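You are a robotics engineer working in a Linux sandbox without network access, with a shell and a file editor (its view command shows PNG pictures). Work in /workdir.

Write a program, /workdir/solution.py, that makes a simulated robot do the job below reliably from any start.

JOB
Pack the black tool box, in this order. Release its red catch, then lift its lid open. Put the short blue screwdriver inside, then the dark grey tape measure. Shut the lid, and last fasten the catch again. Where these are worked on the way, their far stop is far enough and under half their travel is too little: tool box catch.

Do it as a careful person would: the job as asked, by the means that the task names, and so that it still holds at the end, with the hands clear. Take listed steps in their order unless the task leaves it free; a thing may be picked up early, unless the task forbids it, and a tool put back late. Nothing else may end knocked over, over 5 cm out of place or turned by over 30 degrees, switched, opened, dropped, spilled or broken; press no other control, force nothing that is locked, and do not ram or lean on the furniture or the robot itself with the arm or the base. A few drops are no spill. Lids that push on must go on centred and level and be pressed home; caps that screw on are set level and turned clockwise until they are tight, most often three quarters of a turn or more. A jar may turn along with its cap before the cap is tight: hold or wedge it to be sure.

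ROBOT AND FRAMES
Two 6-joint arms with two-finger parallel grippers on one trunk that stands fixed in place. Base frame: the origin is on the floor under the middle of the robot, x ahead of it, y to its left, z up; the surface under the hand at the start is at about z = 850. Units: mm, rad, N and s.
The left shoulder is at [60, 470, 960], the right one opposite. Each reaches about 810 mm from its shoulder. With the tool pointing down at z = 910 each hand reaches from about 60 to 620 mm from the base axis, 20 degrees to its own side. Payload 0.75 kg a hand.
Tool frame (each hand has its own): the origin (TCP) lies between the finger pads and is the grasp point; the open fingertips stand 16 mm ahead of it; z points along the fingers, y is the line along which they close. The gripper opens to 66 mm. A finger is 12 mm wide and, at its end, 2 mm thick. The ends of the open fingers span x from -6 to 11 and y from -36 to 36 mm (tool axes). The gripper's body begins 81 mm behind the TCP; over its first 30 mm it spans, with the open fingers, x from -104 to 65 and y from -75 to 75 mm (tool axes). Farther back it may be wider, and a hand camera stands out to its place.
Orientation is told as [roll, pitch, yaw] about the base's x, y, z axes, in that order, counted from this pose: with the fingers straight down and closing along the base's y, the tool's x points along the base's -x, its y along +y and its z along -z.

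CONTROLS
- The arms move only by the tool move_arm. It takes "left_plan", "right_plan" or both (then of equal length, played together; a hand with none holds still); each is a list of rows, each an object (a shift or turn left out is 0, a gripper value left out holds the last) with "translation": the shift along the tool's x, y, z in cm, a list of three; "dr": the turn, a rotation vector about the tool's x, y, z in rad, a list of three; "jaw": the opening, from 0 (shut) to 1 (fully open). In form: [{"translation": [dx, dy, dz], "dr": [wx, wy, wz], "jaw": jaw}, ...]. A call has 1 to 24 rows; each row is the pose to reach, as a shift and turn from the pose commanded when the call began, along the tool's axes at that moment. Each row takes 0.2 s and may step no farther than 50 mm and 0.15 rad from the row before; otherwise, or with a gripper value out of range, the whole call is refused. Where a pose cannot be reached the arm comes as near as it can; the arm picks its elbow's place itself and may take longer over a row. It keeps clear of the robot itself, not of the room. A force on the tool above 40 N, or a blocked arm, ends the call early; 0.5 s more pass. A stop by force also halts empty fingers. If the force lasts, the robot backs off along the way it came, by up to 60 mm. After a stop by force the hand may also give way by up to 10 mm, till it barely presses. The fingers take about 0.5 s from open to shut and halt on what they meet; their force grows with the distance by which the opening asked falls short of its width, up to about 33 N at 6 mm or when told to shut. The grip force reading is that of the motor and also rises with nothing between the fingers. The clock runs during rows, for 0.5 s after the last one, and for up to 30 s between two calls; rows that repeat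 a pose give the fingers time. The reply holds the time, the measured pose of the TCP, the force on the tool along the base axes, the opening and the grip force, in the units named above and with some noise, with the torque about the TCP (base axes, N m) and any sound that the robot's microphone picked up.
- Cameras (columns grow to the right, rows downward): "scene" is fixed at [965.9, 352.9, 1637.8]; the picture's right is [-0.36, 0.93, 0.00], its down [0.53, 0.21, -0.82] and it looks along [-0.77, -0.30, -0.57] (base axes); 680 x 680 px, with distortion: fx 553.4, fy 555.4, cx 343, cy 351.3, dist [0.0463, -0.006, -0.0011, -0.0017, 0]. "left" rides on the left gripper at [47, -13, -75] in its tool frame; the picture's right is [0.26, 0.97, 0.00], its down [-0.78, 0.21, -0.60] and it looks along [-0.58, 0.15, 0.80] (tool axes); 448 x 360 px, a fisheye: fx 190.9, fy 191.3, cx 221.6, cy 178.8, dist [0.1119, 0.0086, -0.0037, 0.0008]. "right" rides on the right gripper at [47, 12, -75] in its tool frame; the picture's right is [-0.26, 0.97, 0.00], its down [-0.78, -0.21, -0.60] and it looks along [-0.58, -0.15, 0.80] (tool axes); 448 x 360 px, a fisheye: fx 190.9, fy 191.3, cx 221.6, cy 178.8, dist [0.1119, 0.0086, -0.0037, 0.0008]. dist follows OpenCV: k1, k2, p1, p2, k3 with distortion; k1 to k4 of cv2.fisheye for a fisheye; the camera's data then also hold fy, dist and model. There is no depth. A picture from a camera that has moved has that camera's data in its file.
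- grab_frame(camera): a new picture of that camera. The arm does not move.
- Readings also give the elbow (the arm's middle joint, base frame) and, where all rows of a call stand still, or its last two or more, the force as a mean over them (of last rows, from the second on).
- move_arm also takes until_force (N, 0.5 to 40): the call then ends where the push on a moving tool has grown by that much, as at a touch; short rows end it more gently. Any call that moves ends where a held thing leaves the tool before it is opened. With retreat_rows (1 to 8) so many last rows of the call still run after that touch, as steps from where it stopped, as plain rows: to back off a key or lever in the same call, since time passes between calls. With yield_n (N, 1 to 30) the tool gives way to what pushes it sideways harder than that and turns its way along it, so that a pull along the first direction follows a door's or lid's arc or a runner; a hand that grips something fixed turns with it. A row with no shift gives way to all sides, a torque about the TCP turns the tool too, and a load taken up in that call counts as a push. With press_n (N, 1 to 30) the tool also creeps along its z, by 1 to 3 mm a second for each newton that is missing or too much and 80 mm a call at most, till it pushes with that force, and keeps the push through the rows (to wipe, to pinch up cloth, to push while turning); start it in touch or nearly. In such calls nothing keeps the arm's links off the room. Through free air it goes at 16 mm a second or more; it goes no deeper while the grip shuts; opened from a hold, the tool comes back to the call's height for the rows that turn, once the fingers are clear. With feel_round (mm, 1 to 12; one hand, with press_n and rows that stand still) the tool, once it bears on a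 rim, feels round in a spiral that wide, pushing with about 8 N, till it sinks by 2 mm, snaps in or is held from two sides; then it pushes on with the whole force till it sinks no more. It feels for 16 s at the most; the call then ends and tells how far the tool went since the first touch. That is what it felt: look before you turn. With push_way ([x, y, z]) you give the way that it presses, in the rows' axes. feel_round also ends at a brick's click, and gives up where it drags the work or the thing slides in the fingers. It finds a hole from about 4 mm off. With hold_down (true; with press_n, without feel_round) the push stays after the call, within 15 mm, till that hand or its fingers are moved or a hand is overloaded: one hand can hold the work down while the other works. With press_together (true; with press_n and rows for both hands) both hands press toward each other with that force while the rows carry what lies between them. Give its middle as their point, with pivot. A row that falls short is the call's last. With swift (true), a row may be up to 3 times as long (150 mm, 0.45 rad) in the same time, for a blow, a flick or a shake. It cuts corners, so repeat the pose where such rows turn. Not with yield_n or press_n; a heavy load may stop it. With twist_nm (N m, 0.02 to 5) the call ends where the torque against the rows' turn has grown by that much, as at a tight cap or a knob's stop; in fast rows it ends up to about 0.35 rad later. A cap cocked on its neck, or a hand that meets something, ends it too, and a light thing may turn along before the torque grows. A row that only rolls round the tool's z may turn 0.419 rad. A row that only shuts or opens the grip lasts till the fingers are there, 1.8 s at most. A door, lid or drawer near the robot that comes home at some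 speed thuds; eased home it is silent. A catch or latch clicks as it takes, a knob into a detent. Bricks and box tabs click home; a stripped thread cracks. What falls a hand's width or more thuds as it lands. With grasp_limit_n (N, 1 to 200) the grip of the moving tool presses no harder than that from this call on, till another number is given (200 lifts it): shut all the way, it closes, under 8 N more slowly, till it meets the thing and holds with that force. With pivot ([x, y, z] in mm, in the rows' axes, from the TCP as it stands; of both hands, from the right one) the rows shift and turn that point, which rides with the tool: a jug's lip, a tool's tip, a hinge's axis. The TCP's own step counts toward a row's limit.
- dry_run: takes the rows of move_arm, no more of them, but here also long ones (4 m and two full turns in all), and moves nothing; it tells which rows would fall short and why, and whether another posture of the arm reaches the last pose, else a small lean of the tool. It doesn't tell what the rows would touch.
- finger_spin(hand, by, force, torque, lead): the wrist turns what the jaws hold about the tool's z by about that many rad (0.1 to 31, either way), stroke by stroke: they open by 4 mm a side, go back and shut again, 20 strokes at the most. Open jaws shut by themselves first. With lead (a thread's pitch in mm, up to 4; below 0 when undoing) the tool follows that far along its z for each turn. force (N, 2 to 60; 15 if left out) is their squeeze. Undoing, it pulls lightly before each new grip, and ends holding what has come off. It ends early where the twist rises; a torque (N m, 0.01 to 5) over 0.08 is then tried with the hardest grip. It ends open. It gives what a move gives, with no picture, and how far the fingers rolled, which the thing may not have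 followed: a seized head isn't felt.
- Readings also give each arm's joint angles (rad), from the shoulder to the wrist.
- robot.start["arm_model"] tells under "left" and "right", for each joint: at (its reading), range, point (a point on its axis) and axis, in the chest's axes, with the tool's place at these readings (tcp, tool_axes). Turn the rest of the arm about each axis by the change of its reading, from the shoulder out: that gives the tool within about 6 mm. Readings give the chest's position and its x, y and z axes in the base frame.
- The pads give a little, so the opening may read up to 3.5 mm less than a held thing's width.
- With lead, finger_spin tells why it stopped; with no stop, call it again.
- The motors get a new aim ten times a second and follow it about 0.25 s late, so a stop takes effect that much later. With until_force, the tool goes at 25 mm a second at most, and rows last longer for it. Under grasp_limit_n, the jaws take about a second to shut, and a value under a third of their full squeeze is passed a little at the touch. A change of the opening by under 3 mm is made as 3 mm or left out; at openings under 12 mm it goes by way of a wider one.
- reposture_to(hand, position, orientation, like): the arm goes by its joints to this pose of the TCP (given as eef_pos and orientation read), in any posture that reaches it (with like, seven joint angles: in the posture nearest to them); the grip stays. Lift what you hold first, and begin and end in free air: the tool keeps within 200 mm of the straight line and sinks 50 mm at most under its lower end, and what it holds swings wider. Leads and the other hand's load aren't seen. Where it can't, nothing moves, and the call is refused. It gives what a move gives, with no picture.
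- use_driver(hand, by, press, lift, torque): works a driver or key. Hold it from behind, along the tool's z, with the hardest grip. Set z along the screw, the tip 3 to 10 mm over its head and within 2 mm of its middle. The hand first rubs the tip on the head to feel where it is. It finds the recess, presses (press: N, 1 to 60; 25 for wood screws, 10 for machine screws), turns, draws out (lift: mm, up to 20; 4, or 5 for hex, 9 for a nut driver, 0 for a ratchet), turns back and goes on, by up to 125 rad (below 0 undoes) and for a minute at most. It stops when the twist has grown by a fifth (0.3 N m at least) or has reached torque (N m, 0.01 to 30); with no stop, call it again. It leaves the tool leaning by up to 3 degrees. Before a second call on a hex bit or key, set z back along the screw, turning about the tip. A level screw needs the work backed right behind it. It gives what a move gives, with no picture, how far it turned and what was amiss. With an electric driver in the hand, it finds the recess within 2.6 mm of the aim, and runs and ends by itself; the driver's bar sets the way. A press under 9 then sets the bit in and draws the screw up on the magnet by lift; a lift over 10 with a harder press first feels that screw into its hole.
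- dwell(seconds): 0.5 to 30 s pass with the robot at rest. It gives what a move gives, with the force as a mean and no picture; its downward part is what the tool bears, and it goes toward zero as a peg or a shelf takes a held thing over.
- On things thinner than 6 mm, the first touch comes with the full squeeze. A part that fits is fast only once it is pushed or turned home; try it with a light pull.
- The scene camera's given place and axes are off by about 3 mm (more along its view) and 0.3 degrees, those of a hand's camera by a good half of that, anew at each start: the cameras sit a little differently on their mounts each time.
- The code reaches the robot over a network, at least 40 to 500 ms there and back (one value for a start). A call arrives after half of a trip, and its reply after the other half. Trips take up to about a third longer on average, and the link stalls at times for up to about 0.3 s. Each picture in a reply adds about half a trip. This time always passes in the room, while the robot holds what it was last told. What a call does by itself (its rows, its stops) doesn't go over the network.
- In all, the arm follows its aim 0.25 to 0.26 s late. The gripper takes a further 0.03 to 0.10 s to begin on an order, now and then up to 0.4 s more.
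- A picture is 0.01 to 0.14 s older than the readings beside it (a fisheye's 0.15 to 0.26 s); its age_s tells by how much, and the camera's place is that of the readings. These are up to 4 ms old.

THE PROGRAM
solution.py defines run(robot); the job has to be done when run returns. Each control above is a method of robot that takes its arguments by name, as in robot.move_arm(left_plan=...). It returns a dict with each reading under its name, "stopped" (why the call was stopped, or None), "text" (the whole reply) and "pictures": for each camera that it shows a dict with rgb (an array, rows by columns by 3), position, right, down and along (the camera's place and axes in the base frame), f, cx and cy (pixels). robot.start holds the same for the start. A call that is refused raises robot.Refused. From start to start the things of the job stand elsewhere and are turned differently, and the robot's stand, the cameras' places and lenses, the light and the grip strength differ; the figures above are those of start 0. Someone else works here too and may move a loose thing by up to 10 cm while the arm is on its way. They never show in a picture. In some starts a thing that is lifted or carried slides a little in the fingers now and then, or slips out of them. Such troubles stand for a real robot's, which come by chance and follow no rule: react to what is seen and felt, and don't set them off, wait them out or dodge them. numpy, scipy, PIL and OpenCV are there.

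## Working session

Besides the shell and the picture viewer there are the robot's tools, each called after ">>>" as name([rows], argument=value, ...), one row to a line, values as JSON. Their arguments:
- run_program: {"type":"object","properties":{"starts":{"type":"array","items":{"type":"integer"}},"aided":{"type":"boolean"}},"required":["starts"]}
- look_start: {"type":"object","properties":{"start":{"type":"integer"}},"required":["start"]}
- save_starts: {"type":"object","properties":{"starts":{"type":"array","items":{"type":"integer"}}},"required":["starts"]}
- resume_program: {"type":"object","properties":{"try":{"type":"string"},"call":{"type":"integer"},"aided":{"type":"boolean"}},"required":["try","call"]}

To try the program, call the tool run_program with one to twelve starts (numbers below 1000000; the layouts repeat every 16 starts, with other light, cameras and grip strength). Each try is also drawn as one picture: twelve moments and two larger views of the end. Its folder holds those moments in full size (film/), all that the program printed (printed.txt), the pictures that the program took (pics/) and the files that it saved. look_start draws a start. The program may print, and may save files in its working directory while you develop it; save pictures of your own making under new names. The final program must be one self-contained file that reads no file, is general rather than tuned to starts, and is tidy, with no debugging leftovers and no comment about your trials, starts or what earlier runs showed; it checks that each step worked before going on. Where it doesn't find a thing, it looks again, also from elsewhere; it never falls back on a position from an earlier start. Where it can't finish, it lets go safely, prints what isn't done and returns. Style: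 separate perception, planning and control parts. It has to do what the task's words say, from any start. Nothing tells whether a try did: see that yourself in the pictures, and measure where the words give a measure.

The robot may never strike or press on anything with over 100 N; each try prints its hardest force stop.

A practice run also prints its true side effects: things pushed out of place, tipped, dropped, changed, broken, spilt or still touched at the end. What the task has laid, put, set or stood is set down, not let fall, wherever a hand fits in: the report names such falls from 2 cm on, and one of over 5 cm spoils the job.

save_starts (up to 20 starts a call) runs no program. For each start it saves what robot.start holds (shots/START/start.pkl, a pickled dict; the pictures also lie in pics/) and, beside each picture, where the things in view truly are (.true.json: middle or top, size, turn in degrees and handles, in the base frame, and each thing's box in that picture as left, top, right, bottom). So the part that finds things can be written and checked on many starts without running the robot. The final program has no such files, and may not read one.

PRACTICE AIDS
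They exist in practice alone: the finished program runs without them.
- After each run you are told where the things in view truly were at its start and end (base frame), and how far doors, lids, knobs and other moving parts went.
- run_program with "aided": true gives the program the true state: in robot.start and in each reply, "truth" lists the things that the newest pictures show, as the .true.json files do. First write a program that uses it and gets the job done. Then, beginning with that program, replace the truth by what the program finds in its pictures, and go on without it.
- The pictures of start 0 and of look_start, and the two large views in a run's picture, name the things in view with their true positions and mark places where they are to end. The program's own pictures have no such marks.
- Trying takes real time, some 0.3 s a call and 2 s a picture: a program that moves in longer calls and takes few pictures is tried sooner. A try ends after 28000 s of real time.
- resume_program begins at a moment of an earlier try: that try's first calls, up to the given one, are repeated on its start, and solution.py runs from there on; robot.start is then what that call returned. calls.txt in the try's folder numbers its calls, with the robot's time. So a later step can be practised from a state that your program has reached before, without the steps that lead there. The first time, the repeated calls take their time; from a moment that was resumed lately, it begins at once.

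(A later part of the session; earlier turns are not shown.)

```bash
cd /workdir/dev; ls; wc -l p*.py; cat build.sh; cat p1_geometry.py p2a_camera.py
```

```text
S.py
bench.py
build.sh
core.py
dbg.py
devutil.py
drop.py
ds.py
e1.py
e2.py
e3.py
e4.py
e5.py
e6.py
e7.py
ed.py
f1.py
f2.py
f3.py
f4.py
f5.py
fit.py
fr.py
fs.py
hd.py
hl.py
ih.py
it.py
lib.py
mk.sh
mkb.py
p1_geometry.py
p2a_camera.py
p2b_world.py
p2c_things.py
p3a_planning.py
p3b_strokes.py
p4_control.py
p5_rig.py
p6_job.py
rig.py
rim.py
st.sh
sv.py
t.py
t2.py
tl.py
  223 p1_geometry.py
  108 p2a_camera.py
  266 p2b_world.py
  228 p2c_things.py
  196 p3a_planning.py
  140 p3b_strokes.py
  163 p4_control.py
  151 p5_rig.py
  418 p6_job.py
 1893 total
#!/bin/bash
cd /workdir/dev
cat p[0-9]*.py > core.py
cat core.py devutil.py > S.py
if [ -n "$1" ]; then cat S.py "$@" | grep -v '^from S import' > ../solution.py; fi
"""Pack the tool box: release the catch, open the lid, stow the screwdriver and the
tape measure, shut the lid and fasten the catch.

Parts: geometry, perception, planning, control, and the job that ties them together.
Lengths are in mm, angles in rad, and a pose is a 4 x 4 matrix.
"""
from collections import namedtuple
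from functools import cached_property
from itertools import chain, product

import cv2
import numpy as np
from scipy import ndimage
from scipy.spatial.transform import Rotation

rad = np.radians
X, Y, Z = np.eye(3)
HANDS = ("left", "right")


def other(hand):
    return HANDS[hand == "left"]


def side_of(hand):
    return 1 if hand == "left" else -1


class Trouble(Exception):
    """A step could not be done or could not be confirmed."""


# ======================================================================================
# Geometry
# ======================================================================================

def unit(v):
    return np.asarray(v, float) / np.linalg.norm(v, axis=-1, keepdims=True)


def turn(axis, angle):
    """Rotation matrix about a unit axis; an array of angles gives a stack of them."""
    k = np.cross(np.eye(3), axis)
    angle = np.asarray(angle, float)[..., None, None]
    return np.eye(3) + np.sin(angle) * k + (1 - np.cos(angle)) * (k @ k)


def pose(axes=np.eye(3), origin=(0, 0, 0)):
    T = np.zeros(np.shape(axes)[:-2] + (4, 4))
    T[..., :3, :3], T[..., :3, 3], T[..., 3, 3] = axes, origin, 1
    return T


def shift(*by):
    return pose(origin=np.ravel(by))


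def inverse(T):
    return np.linalg.inv(T)


def place(T, points):
    return np.asarray(points, float) @ T[:3, :3].T + T[:3, 3]


def about(axis, point, angle):
    R = turn(axis, angle)
    return pose(R, point - R @ point)


def aimed(z, x):
    """Axes with z as given and x as near to the given direction as it can be."""
    z = unit(z)
    x = unit(x - z * np.dot(x, z))
    return np.stack([x, np.cross(z, x), z], 1)


DOWN = turn(Y, np.pi)


def rotvec(R):
    return Rotation.from_matrix(R).as_rotvec()


def apart(A, B):
    """Distance and angle between two poses."""
    return np.linalg.norm(A[:3, 3] - B[:3, 3]), np.linalg.norm(rotvec(A[:3, :3].T @ B[:3, :3]))


def line(A, B, step=10.0):
    """Poses along the straight way from A (left out) to B."""
    spin, way = rotvec(A[:3, :3].T @ B[:3, :3]), B[:3, 3] - A[:3, 3]
    n = int(max(np.linalg.norm(way) / step, np.linalg.norm(spin) / 0.05)) + 1
    return [pose(A[:3, :3] @ Rotation.from_rotvec(spin * t).as_matrix(), A[:3, 3] + way * t)
            for t in np.arange(1, n + 1) / n]


class Block:
    """A cuboid between two corners, in some frame."""

    def __init__(self, low, high, frame=np.eye(4)):
        low, high = np.minimum(low, high), np.maximum(low, high)
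        self.frame, self.half = frame @ shift((low + high) / 2), (high - low) / 2

    def local(self, points):
        return (points - self.frame[:3, 3]) @ self.frame[:3, :3]

    def corners(self):
        return place(self.frame, (np.indices((2, 2, 2)).reshape(3, -1).T * 2 - 1) * self.half)

    def distance(self, points):
        """How far points lie outside the block; below 0 inside."""
        axes, flat = self.frame[:3, :3].T, np.reshape(points, (-1, 3)).T
        d = np.abs(axes @ flat - axes @ self.frame[:3, 3:]) - self.half[:, None]
        outside = np.maximum(d, 0)
        distance = np.sqrt(np.einsum("ij,ij->j", outside, outside)) + np.minimum(d.max(0), 0)
        return distance.reshape(np.shape(points)[:-1])

    def hides(self, eye, points):
        """Whether the sight line from the eye to each point passes through the block."""
        start = self.local(eye)
        way = self.local(points) - start + 1e-9
        a, b = (-(self.half - 0.3) - start) / way, (self.half - 0.3 - start) / way
        enter, leave = np.minimum(a, b).max(-1), np.maximum(a, b).min(-1)
        return (enter < leave) & (enter < 1) & (leave > 0)


# The tool box, in its own frame: origin under its middle, x out through the front, z up.
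BENCH_Z = 850.0
BOX_HALF_DEPTH, BOX_HALF_LENGTH, BOX_RIM, BOX_TOP, BOX_WALL = 100.0, 200.0, 120.0, 148.0, 3.0
LID_HINGE, LID_STOP = np.array([-104.0, 0, 119]), rad(105)
HANDLE_Z, HANDLE_HALF_LENGTH, HANDLE_RADIUS = 184.0, 60.0, 6.0
CATCH_PIVOT, CATCH_STOP = np.array([100.0, 0, 89]), rad(70)
TAB_LOW, TAB_HIGH = np.array([112.0, -19, 106]), np.array([135.0, -13, 132])


def lid_turn(angle):
    return about(-Y, LID_HINGE, angle)


def catch_turn(angle):
    return about(X, CATCH_PIVOT, angle)


def box_walls(frame=np.eye(4), thickness=BOX_WALL):
    inner = np.array([BOX_HALF_DEPTH, BOX_HALF_LENGTH]) - BOX_WALL
    x, y = inner + thickness
    return ([Block([s * x, -y, 0], [s * inner[0], y, BOX_RIM], frame) for s in (1, -1)]
            + [Block([-x, s * y, 0], [x, s * inner[1], BOX_RIM], frame) for s in (1, -1)])


def box_block(bottom, top, frame=np.eye(4)):
    return Block([-BOX_HALF_DEPTH, -BOX_HALF_LENGTH, bottom], [BOX_HALF_DEPTH, BOX_HALF_LENGTH, top], frame)


def beyond_walls(box, points):
    """How far points lie outside the box's footprint; below 0 inside."""
    return (np.abs(place(inverse(box), points)[..., :2]) - [BOX_HALF_DEPTH, BOX_HALF_LENGTH]).max(-1)


def in_box(box, points):
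    return beyond_walls(box, points) < 0


FULL_GAP, FINGER_TIP = 66.0, 16.0


def open_gap(width, play=22.0):
    """The opening with which the fingers pass a thing."""
    return min(width + play, FULL_GAP)


class Kinematics:
    """One arm: pan, shoulder, elbow, forearm roll, wrist pitch and wrist roll.

    Pan and both rolls count counter-clockwise for either arm.
    """

    MOVING = [0, 1, 3, 4, 5, 6]

    def __init__(self, hand, start):
        model = start["arm_model"][hand]
        chest = pose(np.transpose(start["chest axes"]), start["chest position"])
        point, axis = np.array(model["point"]), np.array(model["axis"])
        self.hand = hand
        self.shoulder = place(chest, point[1])
        upper, fore = point[3] - point[1], point[5] - point[3]
        self.lengths = np.linalg.norm([upper, fore, model["tcp"] - point[5]], axis=1)
        self.signs = np.sign([axis[0, 2], 1, 1, axis[4] @ fore, 1, axis[6] @ np.array(model["tool_axes"])[2]])
        self.crank = np.arctan2(upper @ np.cross(axis[1], Z), upper[2]) - model["at"][1]
        limits = np.sort(np.array(model["range"])[self.MOVING] * self.signs[:, None], 1)
        self.low, self.high = limits.T

    def read(self, reply):
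        return np.array(reply[self.hand + "_joint angles"])[self.MOVING] * self.signs

    def links(self, q):
        """Elbow, wrist and tool pose for one posture or a stack of them."""
        q = np.asarray(q)
        pan = turn(Z, q[..., 0])
        elbow = self.shoulder + (pan @ turn(Y, q[..., 1] + self.crank))[..., 2] * self.lengths[0]
        fore = pan @ turn(Y, q[..., 1] + q[..., 2])
        wrist = elbow + fore[..., 2] * self.lengths[1]
        axes = fore @ turn(Z, q[..., 3]) @ turn(Y, q[..., 4]) @ turn(Z, q[..., 5])
        return elbow, wrist, pose(axes, wrist + axes[..., 2] * self.lengths[2])

    def tool(self, q):
        return self.links(q)[2]

    def posture(self, T):
        """Joint angles for tool poses, elbow up and wrist bent forward; NaN out of reach."""
        upper, fore, hand = self.lengths
        w = T[..., :3, 3] - hand * T[..., :3, 2] - self.shoulder
        d = np.linalg.norm(w, axis=-1)
        d = np.where(d < upper + fore - 0.1, d, np.nan)
        pan, lean = np.arctan2(w[..., 1], w[..., 0]), np.arctan2(np.hypot(w[..., 0], w[..., 1]), w[..., 2])
        first = lean - np.arccos((upper ** 2 + d ** 2 - fore ** 2) / (2 * upper * d)) - self.crank
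        second = lean + np.arccos((fore ** 2 + d ** 2 - upper ** 2) / (2 * fore * d))
        M = np.swapaxes(turn(Z, pan) @ turn(Y, second), -1, -2) @ T[..., :3, :3]
        return np.stack([pan, first, second - first, np.arctan2(M[..., 1, 2], M[..., 0, 2]),
                         np.arccos(np.clip(M[..., 2, 2], -1, 1)), np.arctan2(M[..., 2, 1], -M[..., 2, 0])], -1)


# ======================================================================================
# Perception: pictures
# ======================================================================================

def finger_outline(gap, side):
    """Corners of one finger's hull in the tool frame."""
    rings = [(16, -3, 9, 0, 2.5), (-15, -12, 18, 0, 15), (-45, -21, 27, 3, 27), (-60, -25, 31, 4, 28),
             (-80, -20, 26, 4, 28)]
    return np.array([[x, side * (gap / 2 + y), z] for z, x0, x1, y0, y1 in rings
                     for x in (x0, x1) for y in (y0, y1)], float)


class View:
    """A picture with its lens and nominal place, the state of the arm that carries the camera,
    and blocks that stand for the arms in the way."""

    def __init__(self, name, picture, screens=(), tool=None, q=None, gap=None, load=()):
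        self.name, self.lens, self.screens, self.q = name, picture, screens, q
        self.frame = pose(np.stack([picture[k] for k in ("right", "down", "along")], 1), picture["position"])
        self.rgb = np.asarray(picture["rgb"], np.float32)
        height, width = self.rgb.shape[:2]
        self.usable = np.zeros((height, width), np.uint8)
        self.usable[2:-2, 2:-2] = 1
        self.mount = None if tool is None else inverse(tool) @ self.frame
        if tool is not None:
            self._mask_hand(gap, load)
        self._slopes = {}

    def _mask_hand(self, gap, load):
        """Leaves out the fingers and what they hold, the gripper's body and the fisheye's dark corners."""
        rows, cols = np.indices(self.usable.shape)
        rays = self.rays(np.stack([cols, rows], -1))
        hidden = (rays[..., 2] < np.cos(rad(61.5))) | (rays @ self.mount[2, :3] < 0.17)
        hidden = hidden.astype(np.uint8)
        fingers = [finger_outline(gap, side)[k:k + 8] for side in (1, -1) for k in range(0, 16, 4)]
        for corners in fingers + [load] * (len(load) > 0):
            hull = self.project(place(inverse(self.mount), corners))
            cv2.fillConvexPoly(hidden, cv2.convexHull(np.round(hull).astype(np.int32)), 1)
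        self.usable[cv2.dilate(hidden, np.ones((9, 9), np.uint8)) > 0] = 0

    def project(self, points):
        """Pixels of points given in the camera's frame."""
        x, y, z = np.moveaxis(points, -1, 0)
        k = self.lens["dist"]
        if self.lens["model"] == "fisheye":
            r = np.hypot(x, y) + 1e-9
            t = np.minimum(np.arctan2(r, z), 1.7)
            scale = t * np.polyval([k[3], k[2], k[1], k[0], 1], t * t) / r
            a, b = x * scale, y * scale
        else:
            x, y = x / np.maximum(z, 1), y / np.maximum(z, 1)
            r2 = np.minimum(x * x + y * y, 2)
            scale = np.polyval([k[4], k[1], k[0], 1], r2)
            a = x * scale + 2 * k[2] * x * y + k[3] * (r2 + 2 * x * x)
            b = y * scale + k[2] * (r2 + 2 * y * y) + 2 * k[3] * x * y
        return np.stack([self.lens["f"] * a + self.lens["cx"], self.lens["fy"] * b + self.lens["cy"]], -1)

    def rays(self, pixels):
        """Unit directions of pixels in the camera's frame."""
        focal, k = np.array([self.lens["f"], self.lens["fy"]]), self.lens["dist"]
        flat = (np.asarray(pixels, float) - [self.lens["cx"], self.lens["cy"]]) / focal
        if self.lens["model"] == "fisheye":
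            r = np.linalg.norm(flat, axis=-1, keepdims=True) + 1e-9
            table = np.linspace(0, 1.7, 400)
            t = np.interp(r, table * np.polyval([k[3], k[2], k[1], k[0], 1], table ** 2), table)
            return np.concatenate([flat * np.sin(t) / r, np.cos(t)], -1)
        ray = np.concatenate([flat, np.ones(flat.shape[:-1] + (1,))], -1)
        for _ in range(6):
            ray[..., :2] += (pixels - self.project(ray)) / focal
        return unit(ray)

    def channel(self, kind):
        """Log brightness or redness, both nearly free of exposure."""
        r, g, b = np.moveaxis(self.rgb, -1, 0)
        if kind == "red":
            return np.clip((r - np.maximum(g, 0.9 * b)) / (r + 40), 0, 0.3) * 3
        return np.log((r + g + b) / 3 + 20)

    def slopes(self, kind):
        if kind not in self._slopes:
            image = self.channel(kind)
            self._slopes[kind] = [ndimage.gaussian_filter(image, 1.0, order=o) * self.usable for o in ((0, 1), (1, 0))]
        return self._slopes[kind]

    @cached_property
    def colours(self):
        """How far each pixel looks blue, olive, red and dark, from 0 to 1, with the colour cast taken out."""
        smooth = ndimage.gaussian_filter(self.rgb, (0.6, 0.6, 0))
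        grey, warmth = smooth.mean(2), np.log((smooth[..., 0] + 10) / (smooth[..., 2] + 10))
        clipped = smooth.max(2) > 240
        sound = (grey > 12) & ~clipped
        low, high, bench = np.percentile(grey[sound], [30, 70, 85])
        neutrals = [sound & (grey <= low), sound & (grey >= high)]
        warmth -= np.interp(grey, [np.median(grey[n]) for n in neutrals], [np.median(warmth[n]) for n in neutrals])
        return {"blue": ramp(warmth, -0.18, -0.36), "red": ramp(self.channel("red"), 0.15, 0.55),
                "olive": ramp(warmth, 0.06, 0.15) * ramp(warmth, 0.6, 0.45) * ramp(grey, 190, 160),
                "dark": ramp(grey / max(bench, 160), 0.75, 0.55),
                "streak": ramp(np.abs(np.log((grey + 10) / (cv2.medianBlur(grey.astype(np.uint8), 21) + 10.0))), 0.05, 0.25)}


def ramp(values, none, full):
    return np.clip((values - none) / (full - none), 0, 1)


def sample(image, pixels):
    return ndimage.map_coordinates(image, [pixels[..., 1], pixels[..., 0]], order=1, cval=0, output=float)
```

```bash
cd /workdir/dev; cat p2c_things.py
```

```text
# ======================================================================================
# Perception: the loose things and the catch, by laying painted models over the picture
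# ======================================================================================

Part = namedtuple("Part", "points paint outward", defaults=[np.zeros(3)])
Grip = namedtuple("Grip", "entry pick hold width cost")
Shape = namedtuple("Shape", "parts grips")
Item = namedtuple("Item", "name hand colour patch shapes")
Sighting = namedtuple("Sighting", "frame shape")


def ring(count=16):
    angles = np.arange(count) * 2 * np.pi / count
    return np.stack([np.cos(angles), np.sin(angles)], 1)


def turned(profile, height):
    """A body of revolution round a level axis along x, from its (x, radius) profile."""
    return np.array([[x, r * c, height + r * s] for x, r in profile for c, s in ring()])


def slab(outline, faces):
    """An upright slab from its (x, z) outline and the y of its two faces."""
    return np.array([[x, y, z] for x, z in outline for y in faces])


def moved(parts, T):
    return [Part(place(T, part.points), part.paint, T[:3, :3] @ part.outward) for part in parts]


def grips_at(point, width, pitches, rolls, cost=0.0, heading=0.0, floor=1.5):
    """Grips at a point, across the thing's x axis unless a heading turns them, with the fingertips kept above a floor.
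    Each has the tool's pose in the thing's frame as the fingers close, and once the thing has rolled square in them."""
    grips, tips = [], [[x, side * open_gap(width) / 2, FINGER_TIP] for x in (-3, 9) for side in (1, -1)]
    for roll, pitch, flip in product(rad(rolls), rad(pitches), (0, np.pi)):
        hold = pose(turn(Y, pitch) @ turn(Z, heading + flip) @ DOWN, point)
        pick = about(X, point, roll) @ hold
        back = shift(0, 0, max(floor - place(pick, tips)[:, 2].min(), 0) / pick[2, 2])
        strain = (roll / rad(12)) ** 2 + (pitch / rad(25)) ** 2
        grips.append(Grip(pick @ back, pick @ back, hold @ back, width, cost + min(strain, 4 + strain / 4)))
    return grips


def grips_on_rim(radius, height):
    """Grips on the round end of a disc that is wider than the jaws: the open fingers come down beside it
    and slide onto it as far as it lets them."""
    grips = []
    for bearing, pitch, flip in product(rad([0, -20, 20]), rad([16, 30]), (0, np.pi)):
        axes = turn(Y, pitch) @ turn(Z, flip) @ DOWN
        entry, hold = (pose(turn(Z, bearing)) @ pose(axes, [out, 0, height]) for out in (radius + 4, radius / 2))
        grips.append(Grip(entry, hold, hold, FULL_GAP - 2, (bearing / rad(25)) ** 2 + (pitch / rad(25)) ** 2))
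    return grips


def screwdriver():
    """Its frame lies on the ground under the handle's thickest part, with x toward the tip.
    It rests level or on its tip, so the model lies halfway. Close to a wall it can only be taken by the
    two ends of its handle, or by its shank."""
    axis = 16.5
    parts = [Part(turned([(-12, 16.7), (8, 16.7), (21, 13)], axis), "rubber"),
             Part(turned([(-20, 7), (-17, 13), (-12, 16.5)], axis), "blue", -X),
             Part(turned([(21, 12.5), (33, 12.5)], axis), "blue", X), Part(turned([(33, 3), (73, 2.5)], axis), "steel", X)]
    pitches = (0, -20, 20, -40, 40)
    grips = (grips_at([0, 0, axis], 33.0, pitches, (0, -12, 12, -24, 24))
             + grips_at([6, 0, axis], 53.0, (0, -10, 12, 22), (0, -15, 15, -30, 30, -42, 42), 4, np.pi / 2, floor=12)
             + grips_at([48, 0, 10], 6.0, pitches, (0, -15, 15, -30, 30), 8))
    return Item("screwdriver", "left", "blue", 1200, [Shape(moved(parts, about(Y, [3, 0, axis], rad(6))), grips)])


def tape_measure():
    """Its frame lies on the ground under its middle; it stands on its base, or lies on a face with x toward its top."""
    outline = np.vstack([ring(20) * 33.5 + [0, 33.5], [[36, 0], [-36, 0]]])
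    label = ring() * 26.5 + [0, 33.5]
    case = [Part(slab(outline, (-14.5, 14.5)), "olive"), Part(slab(label, (-14.5, -16)), "bright", -Y),
            Part(slab(label, (14.5, 16)), "bright", Y)]
    button = Part(slab([(12, 65), (15, 68), (29, 54), (27, 51)], (-8, 8)), "bright", unit([1, 0, 1]))
    pitches = (0, -15, 15, -30, 30, -45, 45)
    grips = grips_at(42 * Z, 32.0, pitches, (0,)) + grips_at(52 * Z, 32.0, pitches, (0, -12, 12, -24, 24), 0.5)
    flat = moved(case, pose(aimed(X, Y), [-33.5, 0, 16]))
    return Item("tape measure", "right", "olive", 8000, [Shape(case + [button], grips), Shape(flat, grips_on_rim(33.5, 20))])


def shape_points(shape):
    return np.vstack([part.points for part in shape.parts])


class Canvas:
    """Scores painted models against one view: each paint earns where the picture bears it out."""

    def __init__(self, view, camera, colour, hidden=False, on_dark=False):
        """hidden marks pixels to leave out, on_dark those where dark paint doesn't stand out."""
        self.view, self.to_camera, seen = view, inverse(camera), view.colours
        own, dark = seen[colour], np.where(on_dark, 0.8, seen["dark"])
        gains = {"none": (0, 0 * own), "surround": (0, -own), colour: (1, 2 * own - 1), "bright": (0.2, 0.2 - own),
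                 "rubber": (0.3, 0.6 * dark - 0.3 - own), "steel": (0.7, seen["streak"] - 0.3 - own)}
        self.usable = np.where(hidden, 0, view.usable) > 0
        self.index = {paint: k for k, paint in enumerate(gains)}
        self.most = np.array([most for most, _ in gains.values()])
        self.gains = np.stack([gain * self.usable for _, gain in gains.values()], -1)

    def score(self, parts, frame):
        """What the model earns, the most that its visible part could earn, and the most of the whole."""
        seen = [place(self.to_camera @ frame, part.points) for part in parts]
        hulls = np.split(self.view.project(np.vstack(seen)), np.cumsum([len(points) for points in seen])[:-1])
        border = 4 * self.view.lens["f"] / np.linalg.norm(seen[0].mean(0))
        low, high = np.floor(np.vstack(hulls).min(0) - border).astype(int), np.ceil(np.vstack(hulls).max(0) + border).astype(int)
        first, last = np.maximum(low, 0), np.minimum(high, self.usable.shape[::-1])
        if (last <= first).any() or (high - low).max() > 500:
            return 0.0, 0.0, 1.0
        paints = np.zeros((high - low)[::-1], np.uint8)
        hulls = [cv2.convexHull(np.round((hull - low) * 16).astype(np.int32)) for hull in hulls]
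        cv2.polylines(paints, hulls, True, self.index["surround"], int(2 * border) + 1, shift=4)
        eye = inverse(self.to_camera @ frame)[:3, 3]
        in_front = np.sign([eye @ part.outward - (part.points @ part.outward).min() for part in parts])
        for k in np.argsort(in_front * np.arange(len(parts))):
            cv2.fillConvexPoly(paints, hulls[k], self.index[parts[k].paint], shift=4)
        window = np.s_[first[1]:last[1], first[0]:last[0]]
        inside = paints[first[1] - low[1]:last[1] - low[1], first[0] - low[0]:last[0] - low[0]]
        earned = np.take_along_axis(self.gains[window], inside[..., None], 2).sum()
        return earned, self.most[inside][self.usable[window]].sum(), self.most[paints].sum()


def climb(score, start, coarsest, finest):
    """Pattern search over x, y and yaw, with steps that shrink between two sizes in mm."""
    best, value, size = start, score(start), coarsest
    for _ in range(40):
        steps = size * np.diag([1, 1, rad(2)])
        tried = [best + step for step in (*steps, *-steps)]
        values = [score(t) for t in tried]
        if max(values) > value:
            best, value = tried[np.argmax(values)], max(values)
        elif size <= finest:
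            break
        else:
            size /= 2
    return best


def through_wall(box, points):
    """How far a thing's points would have to move to lie all inside the box or all outside it."""
    out = beyond_walls(box, points)
    return max(min(out.max() + BOX_WALL, -out.min()), 0)


class Search:
    """Looks for an item in one view."""

    def __init__(self, world, view, item):
        self.world, self.view, self.item = world, view, item
        self.eye, self.height = world.camera(view)[:3, 3], shape_points(item.shapes[0])[:, 2].max() / 2
        self.canvas = Canvas(view, world.camera(view), item.colour, *self._masks())

    def _masks(self):
        """The pixels whose sight lines meet the box or an arm before they sink to the item's height,
        and those whose sight lines end in the box."""
        box, (height, width) = self.world.box(), self.view.usable.shape
        rows, cols = np.indices((height, width))[:, ::4, ::4]
        points = self.world.on_level(self.view, np.stack([cols, rows], -1) + 1.5, BENCH_Z + self.height)
        blocks = [*box_walls(box), box_block(BOX_RIM, BOX_TOP, box @ lid_turn(self.world.lid)), *self.view.screens]
        hidden = np.any([block.hides(self.eye, points) for block in blocks], 0)
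        return [mask.repeat(4, 0).repeat(4, 1)[:height, :width] for mask in (hidden, in_box(box, points))]

    def _patches(self):
        """Where patches of the item's colour and of a fitting size lie."""
        labels, _ = ndimage.label((self.view.colours[self.item.colour] > 0.5) & self.canvas.usable)
        for label in 1 + np.flatnonzero(np.bincount(labels.ravel())[1:] > 8):
            pixels = np.argwhere(labels == label)[:, ::-1]
            spot = self.world.on_level(self.view, pixels.mean(0), BENCH_Z + self.height)
            distance = np.linalg.norm(spot - self.eye)
            share = len(pixels) * (distance / self.view.lens["f"]) ** 2 / self.item.patch
            if self.eye[2] - spot[2] > 0.45 * distance and 0.04 < share < 1 and 120 < spot[0] < 700 and abs(spot[1]) < 750:
                yield spot

    def _frame(self, at):
        spot = np.array([at[0], at[1], BENCH_Z])
        return pose(turn(Z, at[2]), spot + BOX_WALL * Z * in_box(self.world.box(), spot))

    def _scorer(self, shape):
        """Scores a shape at (x, y, yaw); it loses where it would reach through the box's wall."""
        box, points = self.world.box(), shape_points(shape)

        def score(at):
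            frame = self._frame(at)
            earned, _, whole = self.canvas.score(shape.parts, frame)
            return earned - 0.02 * whole * max(through_wall(box, place(frame, points)) - 4, 0)

        return score

    def _lay(self, shape, spot):
        """The sighting near a spot in which a shape fits the picture best."""
        score = self._scorer(shape)
        anchors = [part.points.mean(0) for part in shape.parts if part.paint == self.item.colour]
        starts = [max((np.r_[(spot - turn(Z, yaw) @ anchor)[:2], yaw] for anchor in anchors
                       for yaw in rad(sector + np.array([0, 15, 30]))), key=score) for sector in range(0, 360, 45)]
        rough = sorted((climb(score, start, 6, 3) for start in starts), key=score)
        return Sighting(self._frame(max((climb(score, start, 1.5, 0.75) for start in rough[-2:]), key=score)), shape)

    def _merit(self, sighting):
        """What a sighting earns, whatever its distance; 0 if too little of it shows or fits."""
        earned, visible, whole = self.canvas.score(sighting.shape.parts, sighting.frame)
        return earned * np.linalg.norm(sighting.frame[:3, 3] - self.eye) ** 2 * (earned > 0.3 * whole and visible > 0.45 * whole)

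    def best(self):
        """The place on the bench or in the box where the item's model fits best; None if it fits nowhere."""
        sightings = [self._lay(shape, spot) for spot, shape in product(self._patches(), self.item.shapes)]
        return max(filter(self._merit, sightings), key=self._merit, default=None)

    def again(self, earlier):
        """An earlier sighting, refined if its place is in sight; None if the item no longer seems to lie that way."""
        shape, frame = earlier.shape, earlier.frame
        _, visible, whole = self.canvas.score(shape.parts, frame)
        if visible < 0.65 * whole:
            return earlier
        at = climb(self._scorer(shape), np.r_[frame[:2, 3], np.arctan2(frame[1, 0], frame[0, 0])], 3, 0.75)
        refined, rival = Sighting(self._frame(at), shape), self.best()
        return refined if self._merit(refined) > (0.93 * self._merit(rival) if rival else 0) else None


def catch_angle(world, view):
    """The catch's angle by its red tab; None if the view doesn't show it."""
    canvas, tab = Canvas(view, world.camera(view), "red"), [Part(Block(TAB_LOW, TAB_HIGH).corners(), "red")]
    angles = np.arange(-rad(8), CATCH_STOP + rad(8), rad(1))
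    scores = np.array([canvas.score(tab, world.box() @ catch_turn(angle)) for angle in angles])
    best = scores[:, 0].argmax()
    earned, visible, whole = scores[best]
    return angles[best] if earned > 0.3 * visible and visible > 0.4 * whole else None
```

```bash
cd /workdir/dev; cat p6_job.py
```

```text
# ======================================================================================
# The job
# ======================================================================================

class CatchWork:
    """Releases and fastens the catch."""

    def __init__(self, rig):
        self.rig, self.world = rig, rig.world

    def turn_to(self, goal):
        """Pushes the catch to one of its stops, until a picture shows it there."""
        self._measure()
        for tolerance in rad([6, 6, 12]):
            if abs(self.world.catch - goal) > rad(6):
                self._measure(self._push(goal))
            if abs(self.world.catch - goal) < tolerance:
                return
        raise Trouble("the catch doesn't reach its stop")

    def _push(self, goal):
        rig = self.rig
        start = np.clip(self.world.catch + rad(-10 if goal else 10), 0, CATCH_STOP)

        def stations(hand):
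            box = self.world.box()
            return catch_stations(box, start, goal, [MAST, BENCH, *BACK_CORNERS, *box_obstacles(box, 0)])

        hand = min(HANDS, key=lambda hand: rig.planners[hand].stroke(stations(hand), CATCH_GAP).cost)
        rig.park(other(hand))
        arm, postures = rig.arms[hand], rig.take_up(hand, lambda: stations(hand), CATCH_GAP)
        if arm.follow(postures[1:-2], 7):
            arm.push_home(postures[-3])
            arm.follow(postures[-2:], 12)
        else:
            rig.withdraw(hand)
        rig.box_nudged()
        return hand

    def _views(self, hand):
        """Views of the catch: from a hand that is at it, from each hand above it, and from the scene camera."""
        if hand:
            yield self.rig.hand_view(hand)
        spot = place(self.world.box(), [BOX_HALF_DEPTH + 70, 0, 0])
        for looker in HANDS[::-1] if hand == "right" or (not hand and spot[1] < 0) else HANDS:
            self.rig.park(other(looker))
            yield self.rig.look_down(looker, spot, 260)
        self.rig.park(looker)
        yield self.rig.scene_view()

    def _measure(self, hand=None):
        for view in filter(None, self._views(hand)):
            if view.name in HANDS and not self.rig.align(view, with_tab=False):
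                raise Trouble("the box doesn't look as expected")
            angle = catch_angle(self.world, view)
            if angle is not None:
                self.world.assume(World.CATCH_ANGLE, np.clip(angle, 0, CATCH_STOP), rad(3))
                return
        raise Trouble("the catch isn't to be seen")


class LidWork:
    """Opens and shuts the lid, which falls when let go. The handle is out of reach on much of its way,
    so one hand works the lowest part by the handle and the other carries the lid's edge through the rest."""

    def __init__(self, rig):
        self.rig, self.world = rig, rig.world

    def open(self):
        if self.world.lid > LID_STOP / 2:
            return
        lifter, carrier = self._share()
        self.rig.park(carrier)
        lift = self._take_handle(lifter, HANDOVER)
        try:
            self._raise_handle(lifter, lift[1:])
            swing = self._take_edge(carrier, LID_STOP)
        except Trouble:
            self.rig.withdraw(carrier)
            self._lower_handle(lifter, lift[-2::-1])
            raise
        self.rig.arms[carrier].nudge(2 * LID_SAG)
        self._let_go(lifter)
        self.rig.park(lifter)
        self._swing_edge(carrier, swing[1:-1])
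        self.rig.arms[carrier].follow(swing[-1:], 15)
        self._confirm(carrier, LID_STOP)

    def shut(self):
        if self.world.lid < LID_STOP / 2:
            return
        lifter, carrier = self._share()
        self.rig.park(lifter)
        swing = self._take_edge(carrier, HANDOVER + rad(3))
        self._swing_edge(carrier, swing[1:-1])
        self.world.assume(World.LID_ANGLE, HANDOVER - rad(3), rad(3))
        try:
            lower = self._take_handle(lifter, 0)
        except Trouble:
            self.rig.withdraw(lifter)
            self.rig.park(lifter)
            self._swing_edge(carrier, swing[-2::-1])
            self.world.assume(World.LID_ANGLE, LID_STOP, rad(1))
            raise
        self.rig.arms[lifter].nudge(1.5 * LID_SAG)
        self._slip_out(carrier)
        self._lower_handle(lifter, lower[1:])
        self._confirm(lifter, 0)

    def _share(self):
        """The hand for the handle and the hand for the edge."""
        box, fixtures, planners = self.world.box(), [MAST, BENCH_THINGS, *BACK_CORNERS], self.rig.planners

        def cost(lifter):
            lift = planners[lifter].stroke(handle_stations(box, lifter, (0, HANDOVER), fixtures), HANDLE_GAP)
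            carry = planners[other(lifter)].stroke(fork_stations(box, other(lifter), (HANDOVER, LID_STOP), fixtures), FORK_GAP)
            return lift.cost + carry.cost

        lifter = min(HANDS, key=cost)
        return lifter, other(lifter)

    def _take_edge(self, hand, goal):
        fixtures = self.rig.fixtures(hand) + [BENCH]
        return self.rig.take_up(hand, lambda: fork_stations(self.world.box(), hand, (self.world.lid, goal), fixtures), FORK_GAP)

    def _swing_edge(self, hand, postures):
        arm = self.rig.arms[hand]
        if not arm.follow(postures, 12):
            raise Trouble("the lid doesn't follow")
        arm.settle(postures[-1], within=5, tries=2)
        self.rig.box_nudged()

    def _slip_out(self, hand):
        """Takes the finger from under the lid; it sinks clear first, or it would drag the box along."""
        under = -(self.world.box() @ lid_turn(self.world.lid))[:3, 2]
        self.rig.arms[hand].step(under * (FORK_GAP - BOX_TOP + BOX_RIM) / 2)
        self.rig.withdraw(hand)

    def _take_handle(self, hand, goal):
        fixtures, arm = self.rig.fixtures(hand), self.rig.arms[hand]
        postures = self.rig.take_up(hand, lambda: handle_stations(self.world.box(), hand, (self.world.lid, goal), fixtures), HANDLE_GAP)
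        arm.set_gap(0)
        self._check_handle(hand)
        return postures[:-1]

    def _check_handle(self, hand):
        if not HANDLE_RADIUS < self.rig.arms[hand].gap < 3 * HANDLE_RADIUS:
            self.rig.arms[hand].set_gap(HANDLE_GAP)
            raise Trouble("the handle isn't between the fingers")

    def _raise_handle(self, hand, postures):
        """Lifts the handle until the other hand's finger fits under the lid."""
        arm = self.rig.arms[hand]
        arm.follow(postures, 7, rise=LID_SAG)
        for _ in range(3):
            if handle_angle(arm.tool) < HANDOVER - rad(5):
                arm.nudge(LID_SAG)
        self.world.assume(World.LID_ANGLE, handle_angle(arm.tool), rad(3))
        self.rig.box_nudged(5)
        self._check_handle(hand)
        if self.world.lid < HANDOVER - rad(10):
            raise Trouble("the lid doesn't come up")

    def _lower_handle(self, hand, postures):
        arm = self.rig.arms[hand]
        arm.follow(postures, 4, rise=LID_SAG / 2)
        arm.nudge(-LID_SAG)
        self.world.assume(World.LID_ANGLE, 0, 1e-4)
        self.rig.box_nudged(5)
        self._let_go(hand)

    def _let_go(self, hand):
        self.rig.arms[hand].set_gap(HANDLE_GAP)
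        self.rig.withdraw(hand)

    def _confirm(self, hand, angle):
        self.world.assume(World.LID_ANGLE, angle, 1e-4)
        if not self.rig.align(self.rig.hand_view(hand)):
            raise Trouble("the lid isn't where it should be")


Held = namedtuple("Held", "hand shape grip lift")


class Stowing:
    """Finds a loose thing, picks it up and sets it down in the open box."""

    def __init__(self, rig):
        self.rig, self.world = rig, rig.world
        self.stowed = []

    def stow(self, item):
        """Goes on until a picture shows the thing in the box after it was set down. One that slipped is found and
        taken again; where the fingers can't get hold of it, it is first drawn away from the box's wall."""
        sighting, was_set_down, misses = self._find(item), False, 0
        for _ in range(12):
            if was_set_down and self._inside(sighting):
                break
            choice = self._choose_grip(item, sighting)
            hand = None if choice and misses < 2 else self._drag(item, sighting)
            if hand:
                was_set_down, misses = False, 0
            elif choice:
                hand, held = choice[0], self._pick(item, sighting, *choice)
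                was_set_down, misses = (self._put(held), 0) if held else (False, misses + 1)
            else:
                break
            sighting = self._find(item, hand)
        if not self._inside(sighting):
            raise Trouble(f"the {item.name} can't be got hold of")
        if not was_set_down:
            print(f"The {item.name} slipped into the box and couldn't be set down anew.")
        self.stowed.append(bounding_block(sighting.shape, sighting.frame))

    def _inside(self, sighting):
        return in_box(self.world.box(), sighting.frame[:3, 3])

    def _views(self, item, last_hand):
        """Views from the hand that was at the thing, then of the bench round the box and into it, the nearest first."""
        box, last_place = self.world.box(), None
        if last_hand:
            yield self.rig.hand_view(last_hand)
            last_place = self.rig.arms[last_hand].tool[:3, 3]
        for hand in (item.hand, other(item.hand)):
            self.rig.park(other(hand))
            end, side = end_of(box, hand), side_of(hand)
            spots = [place(box, [0, end * BOX_HALF_LENGTH, 0]) + [x, side * y, 0] for x, y in
                     ((0, 150), (140, 120), (-110, 120), (50, 330), (210, -100), (-160, -100))]
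            spots += list(place(box, [[0, end * 115, 0], [0, end * 20, 0]]))
            if last_hand:
                spots.sort(key=lambda spot: np.linalg.norm(spot - last_place))
            for spot in spots:
                yield self.rig.look_down(hand, spot, 270)
            self.rig.park(hand)
            yield self.rig.scene_view()

    def _find(self, item, last_hand=None):
        for view in filter(None, self._views(item, last_hand)):
            sighting = Search(self.world, view, item).best()
            if sighting:
                return sighting
        raise Trouble(f"the {item.name} can't be found")

    def _surroundings(self, hand, inside):
        box = self.world.box()
        of_box = padded_walls(box, inside) + lid_obstacles(box, self.world.lid) + [catch_obstacle(box)]
        return of_box + self.rig.fixtures(hand) + self.stowed

    def _stow_stroke(self, hand, shape, grip, stiffness=0.02):
        stations = stow_stations(self.world.box(), hand, grip.hold, self._surroundings(hand, inside=True))
        return self.rig.planners[hand].stroke(stations, open_gap(grip.width, RELEASE_PLAY), load_points(shape, grip.hold),
                                              room=30, near=self.rig.arms[hand].q, stiffness=stiffness)

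    def _pick_stroke(self, hand, sighting, grip):
        stations = pick_stations(sighting.frame, grip, self._surroundings(hand, self._inside(sighting)))
        return self.rig.planners[hand].stroke(stations, open_gap(grip.width))

    def _choose_grip(self, item, sighting):
        """The hand and the grip that serve best both for picking up and for setting down; None if there is none."""
        shape = sighting.shape
        for hand in (item.hand, other(item.hand)):
            self.rig.park(other(hand))
            costs = [grip.cost + self._pick_stroke(hand, sighting, grip).cost for grip in shape.grips]
            best, least = None, np.inf
            for k in np.argsort(costs)[:10]:
                if costs[k] + 2 < least:
                    total = costs[k] + self._stow_stroke(hand, shape, shape.grips[k]).cost
                    best, least = (k, total) if total < least else (best, least)
            if best is not None:
                return hand, shape.grips[best]
        return None

    def _drag(self, item, sighting):
        """Draws the thing to a roomier place with the fingertips on its top. Gives the hand that did it, if any."""
        start = place(sighting.frame, shape_points(sighting.shape)[:, 2].max() * Z)
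        end = roomier(self.world.box(), start)
        for hand in (item.hand, other(item.hand)) if np.linalg.norm(end - start) > 15 else ():
            self.rig.park(other(hand))
            arm, stations = self.rig.arms[hand], drag_stations(start, end, self._surroundings(hand, self._inside(sighting)))
            postures = self.rig.planners[hand].stroke(stations, 0, near=arm.q, stiffness=0.02).postures
            if postures is not None:
                self.rig.travel(hand, postures[0], 0, low=True)
                arm.settle(postures[0])
                if arm.follow(postures[1:2], 10, rise=-DRAG_PRESS):
                    arm.follow(postures[2:4], 6, rise=-DRAG_PRESS)
                arm.step(LOW_HOVER * Z)
                arm.set_gap(FULL_GAP / 2)
                self.rig.box_nudged(5)
                return hand
        return None

    def _close_in(self, item, sighting, hand, grip):
        """Comes down on the thing in stages and looks at each. Gives the postures that pick it up,
        or None if it isn't where it was."""
        postures = self._pick_stroke(hand, sighting, grip).postures
        for stage in (0, 1, 1, 1):
            self.rig.travel(hand, postures[stage], open_gap(grip.width), low=True)
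            seen = Search(self.world, self.rig.hand_view(hand), item).again(sighting)
            if seen is None:
                return None
            moved, newest = apart(seen.frame, sighting.frame)[0] > 8, self._pick_stroke(hand, seen, grip).postures
            if newest is not None:
                sighting, postures = seen, newest
            elif moved:
                return None
            if stage and not moved:
                return postures
        return None

    def _pick(self, item, sighting, hand, grip):
        """Grips and lifts the thing; None if it got away."""
        arm, postures = self.rig.arms[hand], self._close_in(item, sighting, hand, grip)
        if postures is None:
            return None
        held = Held(hand, sighting.shape, grip, postures[3:])
        if arm.follow(postures[1:3], 12) and arm.distance_to(postures[2]) < 15:
            arm.settle(postures[2], tries=3)
            if not np.allclose(grip.entry, grip.pick):
                arm.follow(postures[3:4], 4)
                arm.settle(postures[3], tries=2)
            arm.set_gap(0)
            if self._holds(held):
                arm.follow(postures[4:], 15)
                if self._holds(held):
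                    return held
        arm.set_gap(open_gap(grip.width))
        self.rig.withdraw(hand)
        return None

    def _holds(self, held):
        return max(held.grip.width - 11, 1.2) < self.rig.arms[held.hand].gap < held.grip.width + 11

    def _put(self, held):
        """Carries the thing over the rim and lets go of it on the box's floor. False if it slipped on the way.
        If it can't be got in, it is set down where it was."""
        try:
            for _ in range(3):
                postures = self._over_box(held)
                if not self._holds(held) or self._lower(held, postures):
                    return self._release(held, postures)
                self.rig.arms[held.hand].follow(postures[:1], 20)
                self.rig.box_nudged(5)
            raise Trouble("something is in the way in the box")
        except Trouble:
            if not self._holds(held):
                return self._release(held, [])
            self._carry(held, held.lift[1])
            self._lower(held, held.lift[::-1])
            self._release(held, held.lift[::-1])
            raise

    def _carry(self, held, goal):
        self.rig.travel(held.hand, goal, load=load_points(held.shape, held.grip.hold), low=True)

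    def _over_box(self, held):
        """Brings the thing over its spot, sighting what shows of the box from there. Gives the way down."""
        arm = self.rig.arms[held.hand]
        for looks in range(4):
            postures = self._stow_stroke(held.hand, held.shape, held.grip, stiffness=1 if looks else 0.02).postures
            if postures is None:
                break
            if looks and arm.distance_to(postures[0]) < 25:
                return postures
            self._carry(held, postures[0])
            self.rig.align(self.rig.hand_view(held.hand, place(inverse(held.grip.hold), shape_points(held.shape))))
        raise Trouble("no room is found in the box")

    def _lower(self, held, postures):
        """Lowers the thing through the postures. False if it is held up on the way."""
        arm = self.rig.arms[held.hand]
        arm.follow(postures, 12)
        goal = arm.kinematics.tool(postures[-1])[2, 3]
        if 3 < arm.tool[2, 3] - goal:
            arm.nudge(-8)
        return arm.tool[2, 3] - goal < 12 or not self._holds(held)

    def _release(self, held, postures):
        """Opens the fingers and goes back up the way that led down. False if the thing had slipped before."""
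        arm, was_held = self.rig.arms[held.hand], self._holds(held)
        arm.set_gap(open_gap(held.grip.width, RELEASE_PLAY))
        if len(postures):
            arm.follow(postures[-2::-1] if was_held else postures[:1], 20)
        return was_held


def accomplish(rig, name, step):
    """Does one step. After a trouble the hands come clear and the box is found afresh before another go."""
    for attempt in range(4):
        try:
            if attempt:
                rig.stand_clear()
                rig.find_box((0, LID_STOP))
            step()
            return True
        except Trouble as trouble:
            print(f"While trying to {name}: {trouble}.")
    return False


def run(robot):
    rig = Rig(robot)
    catch, lid, stowing = CatchWork(rig), LidWork(rig), Stowing(rig)

    def pack(item):
        lid.open()
        stowing.stow(item)

    steps = [("find the tool box", lambda: rig.box_found or rig.find_box((0,))),
             ("release the catch", lambda: catch.turn_to(CATCH_STOP)),
             ("open the lid", lid.open),
             ("put the screwdriver in", lambda: pack(screwdriver())),
             ("put the tape measure in", lambda: pack(tape_measure())),
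             ("shut the lid", lid.shut),
             ("fasten the catch", lambda: catch.turn_to(0))]
    while steps and accomplish(rig, *steps[0]):
        del steps[0]
    rig.stand_clear()
    print("Not done: " + ", ".join(name for name, _ in steps) + "." if steps else "The tool box is packed and fastened.")
```

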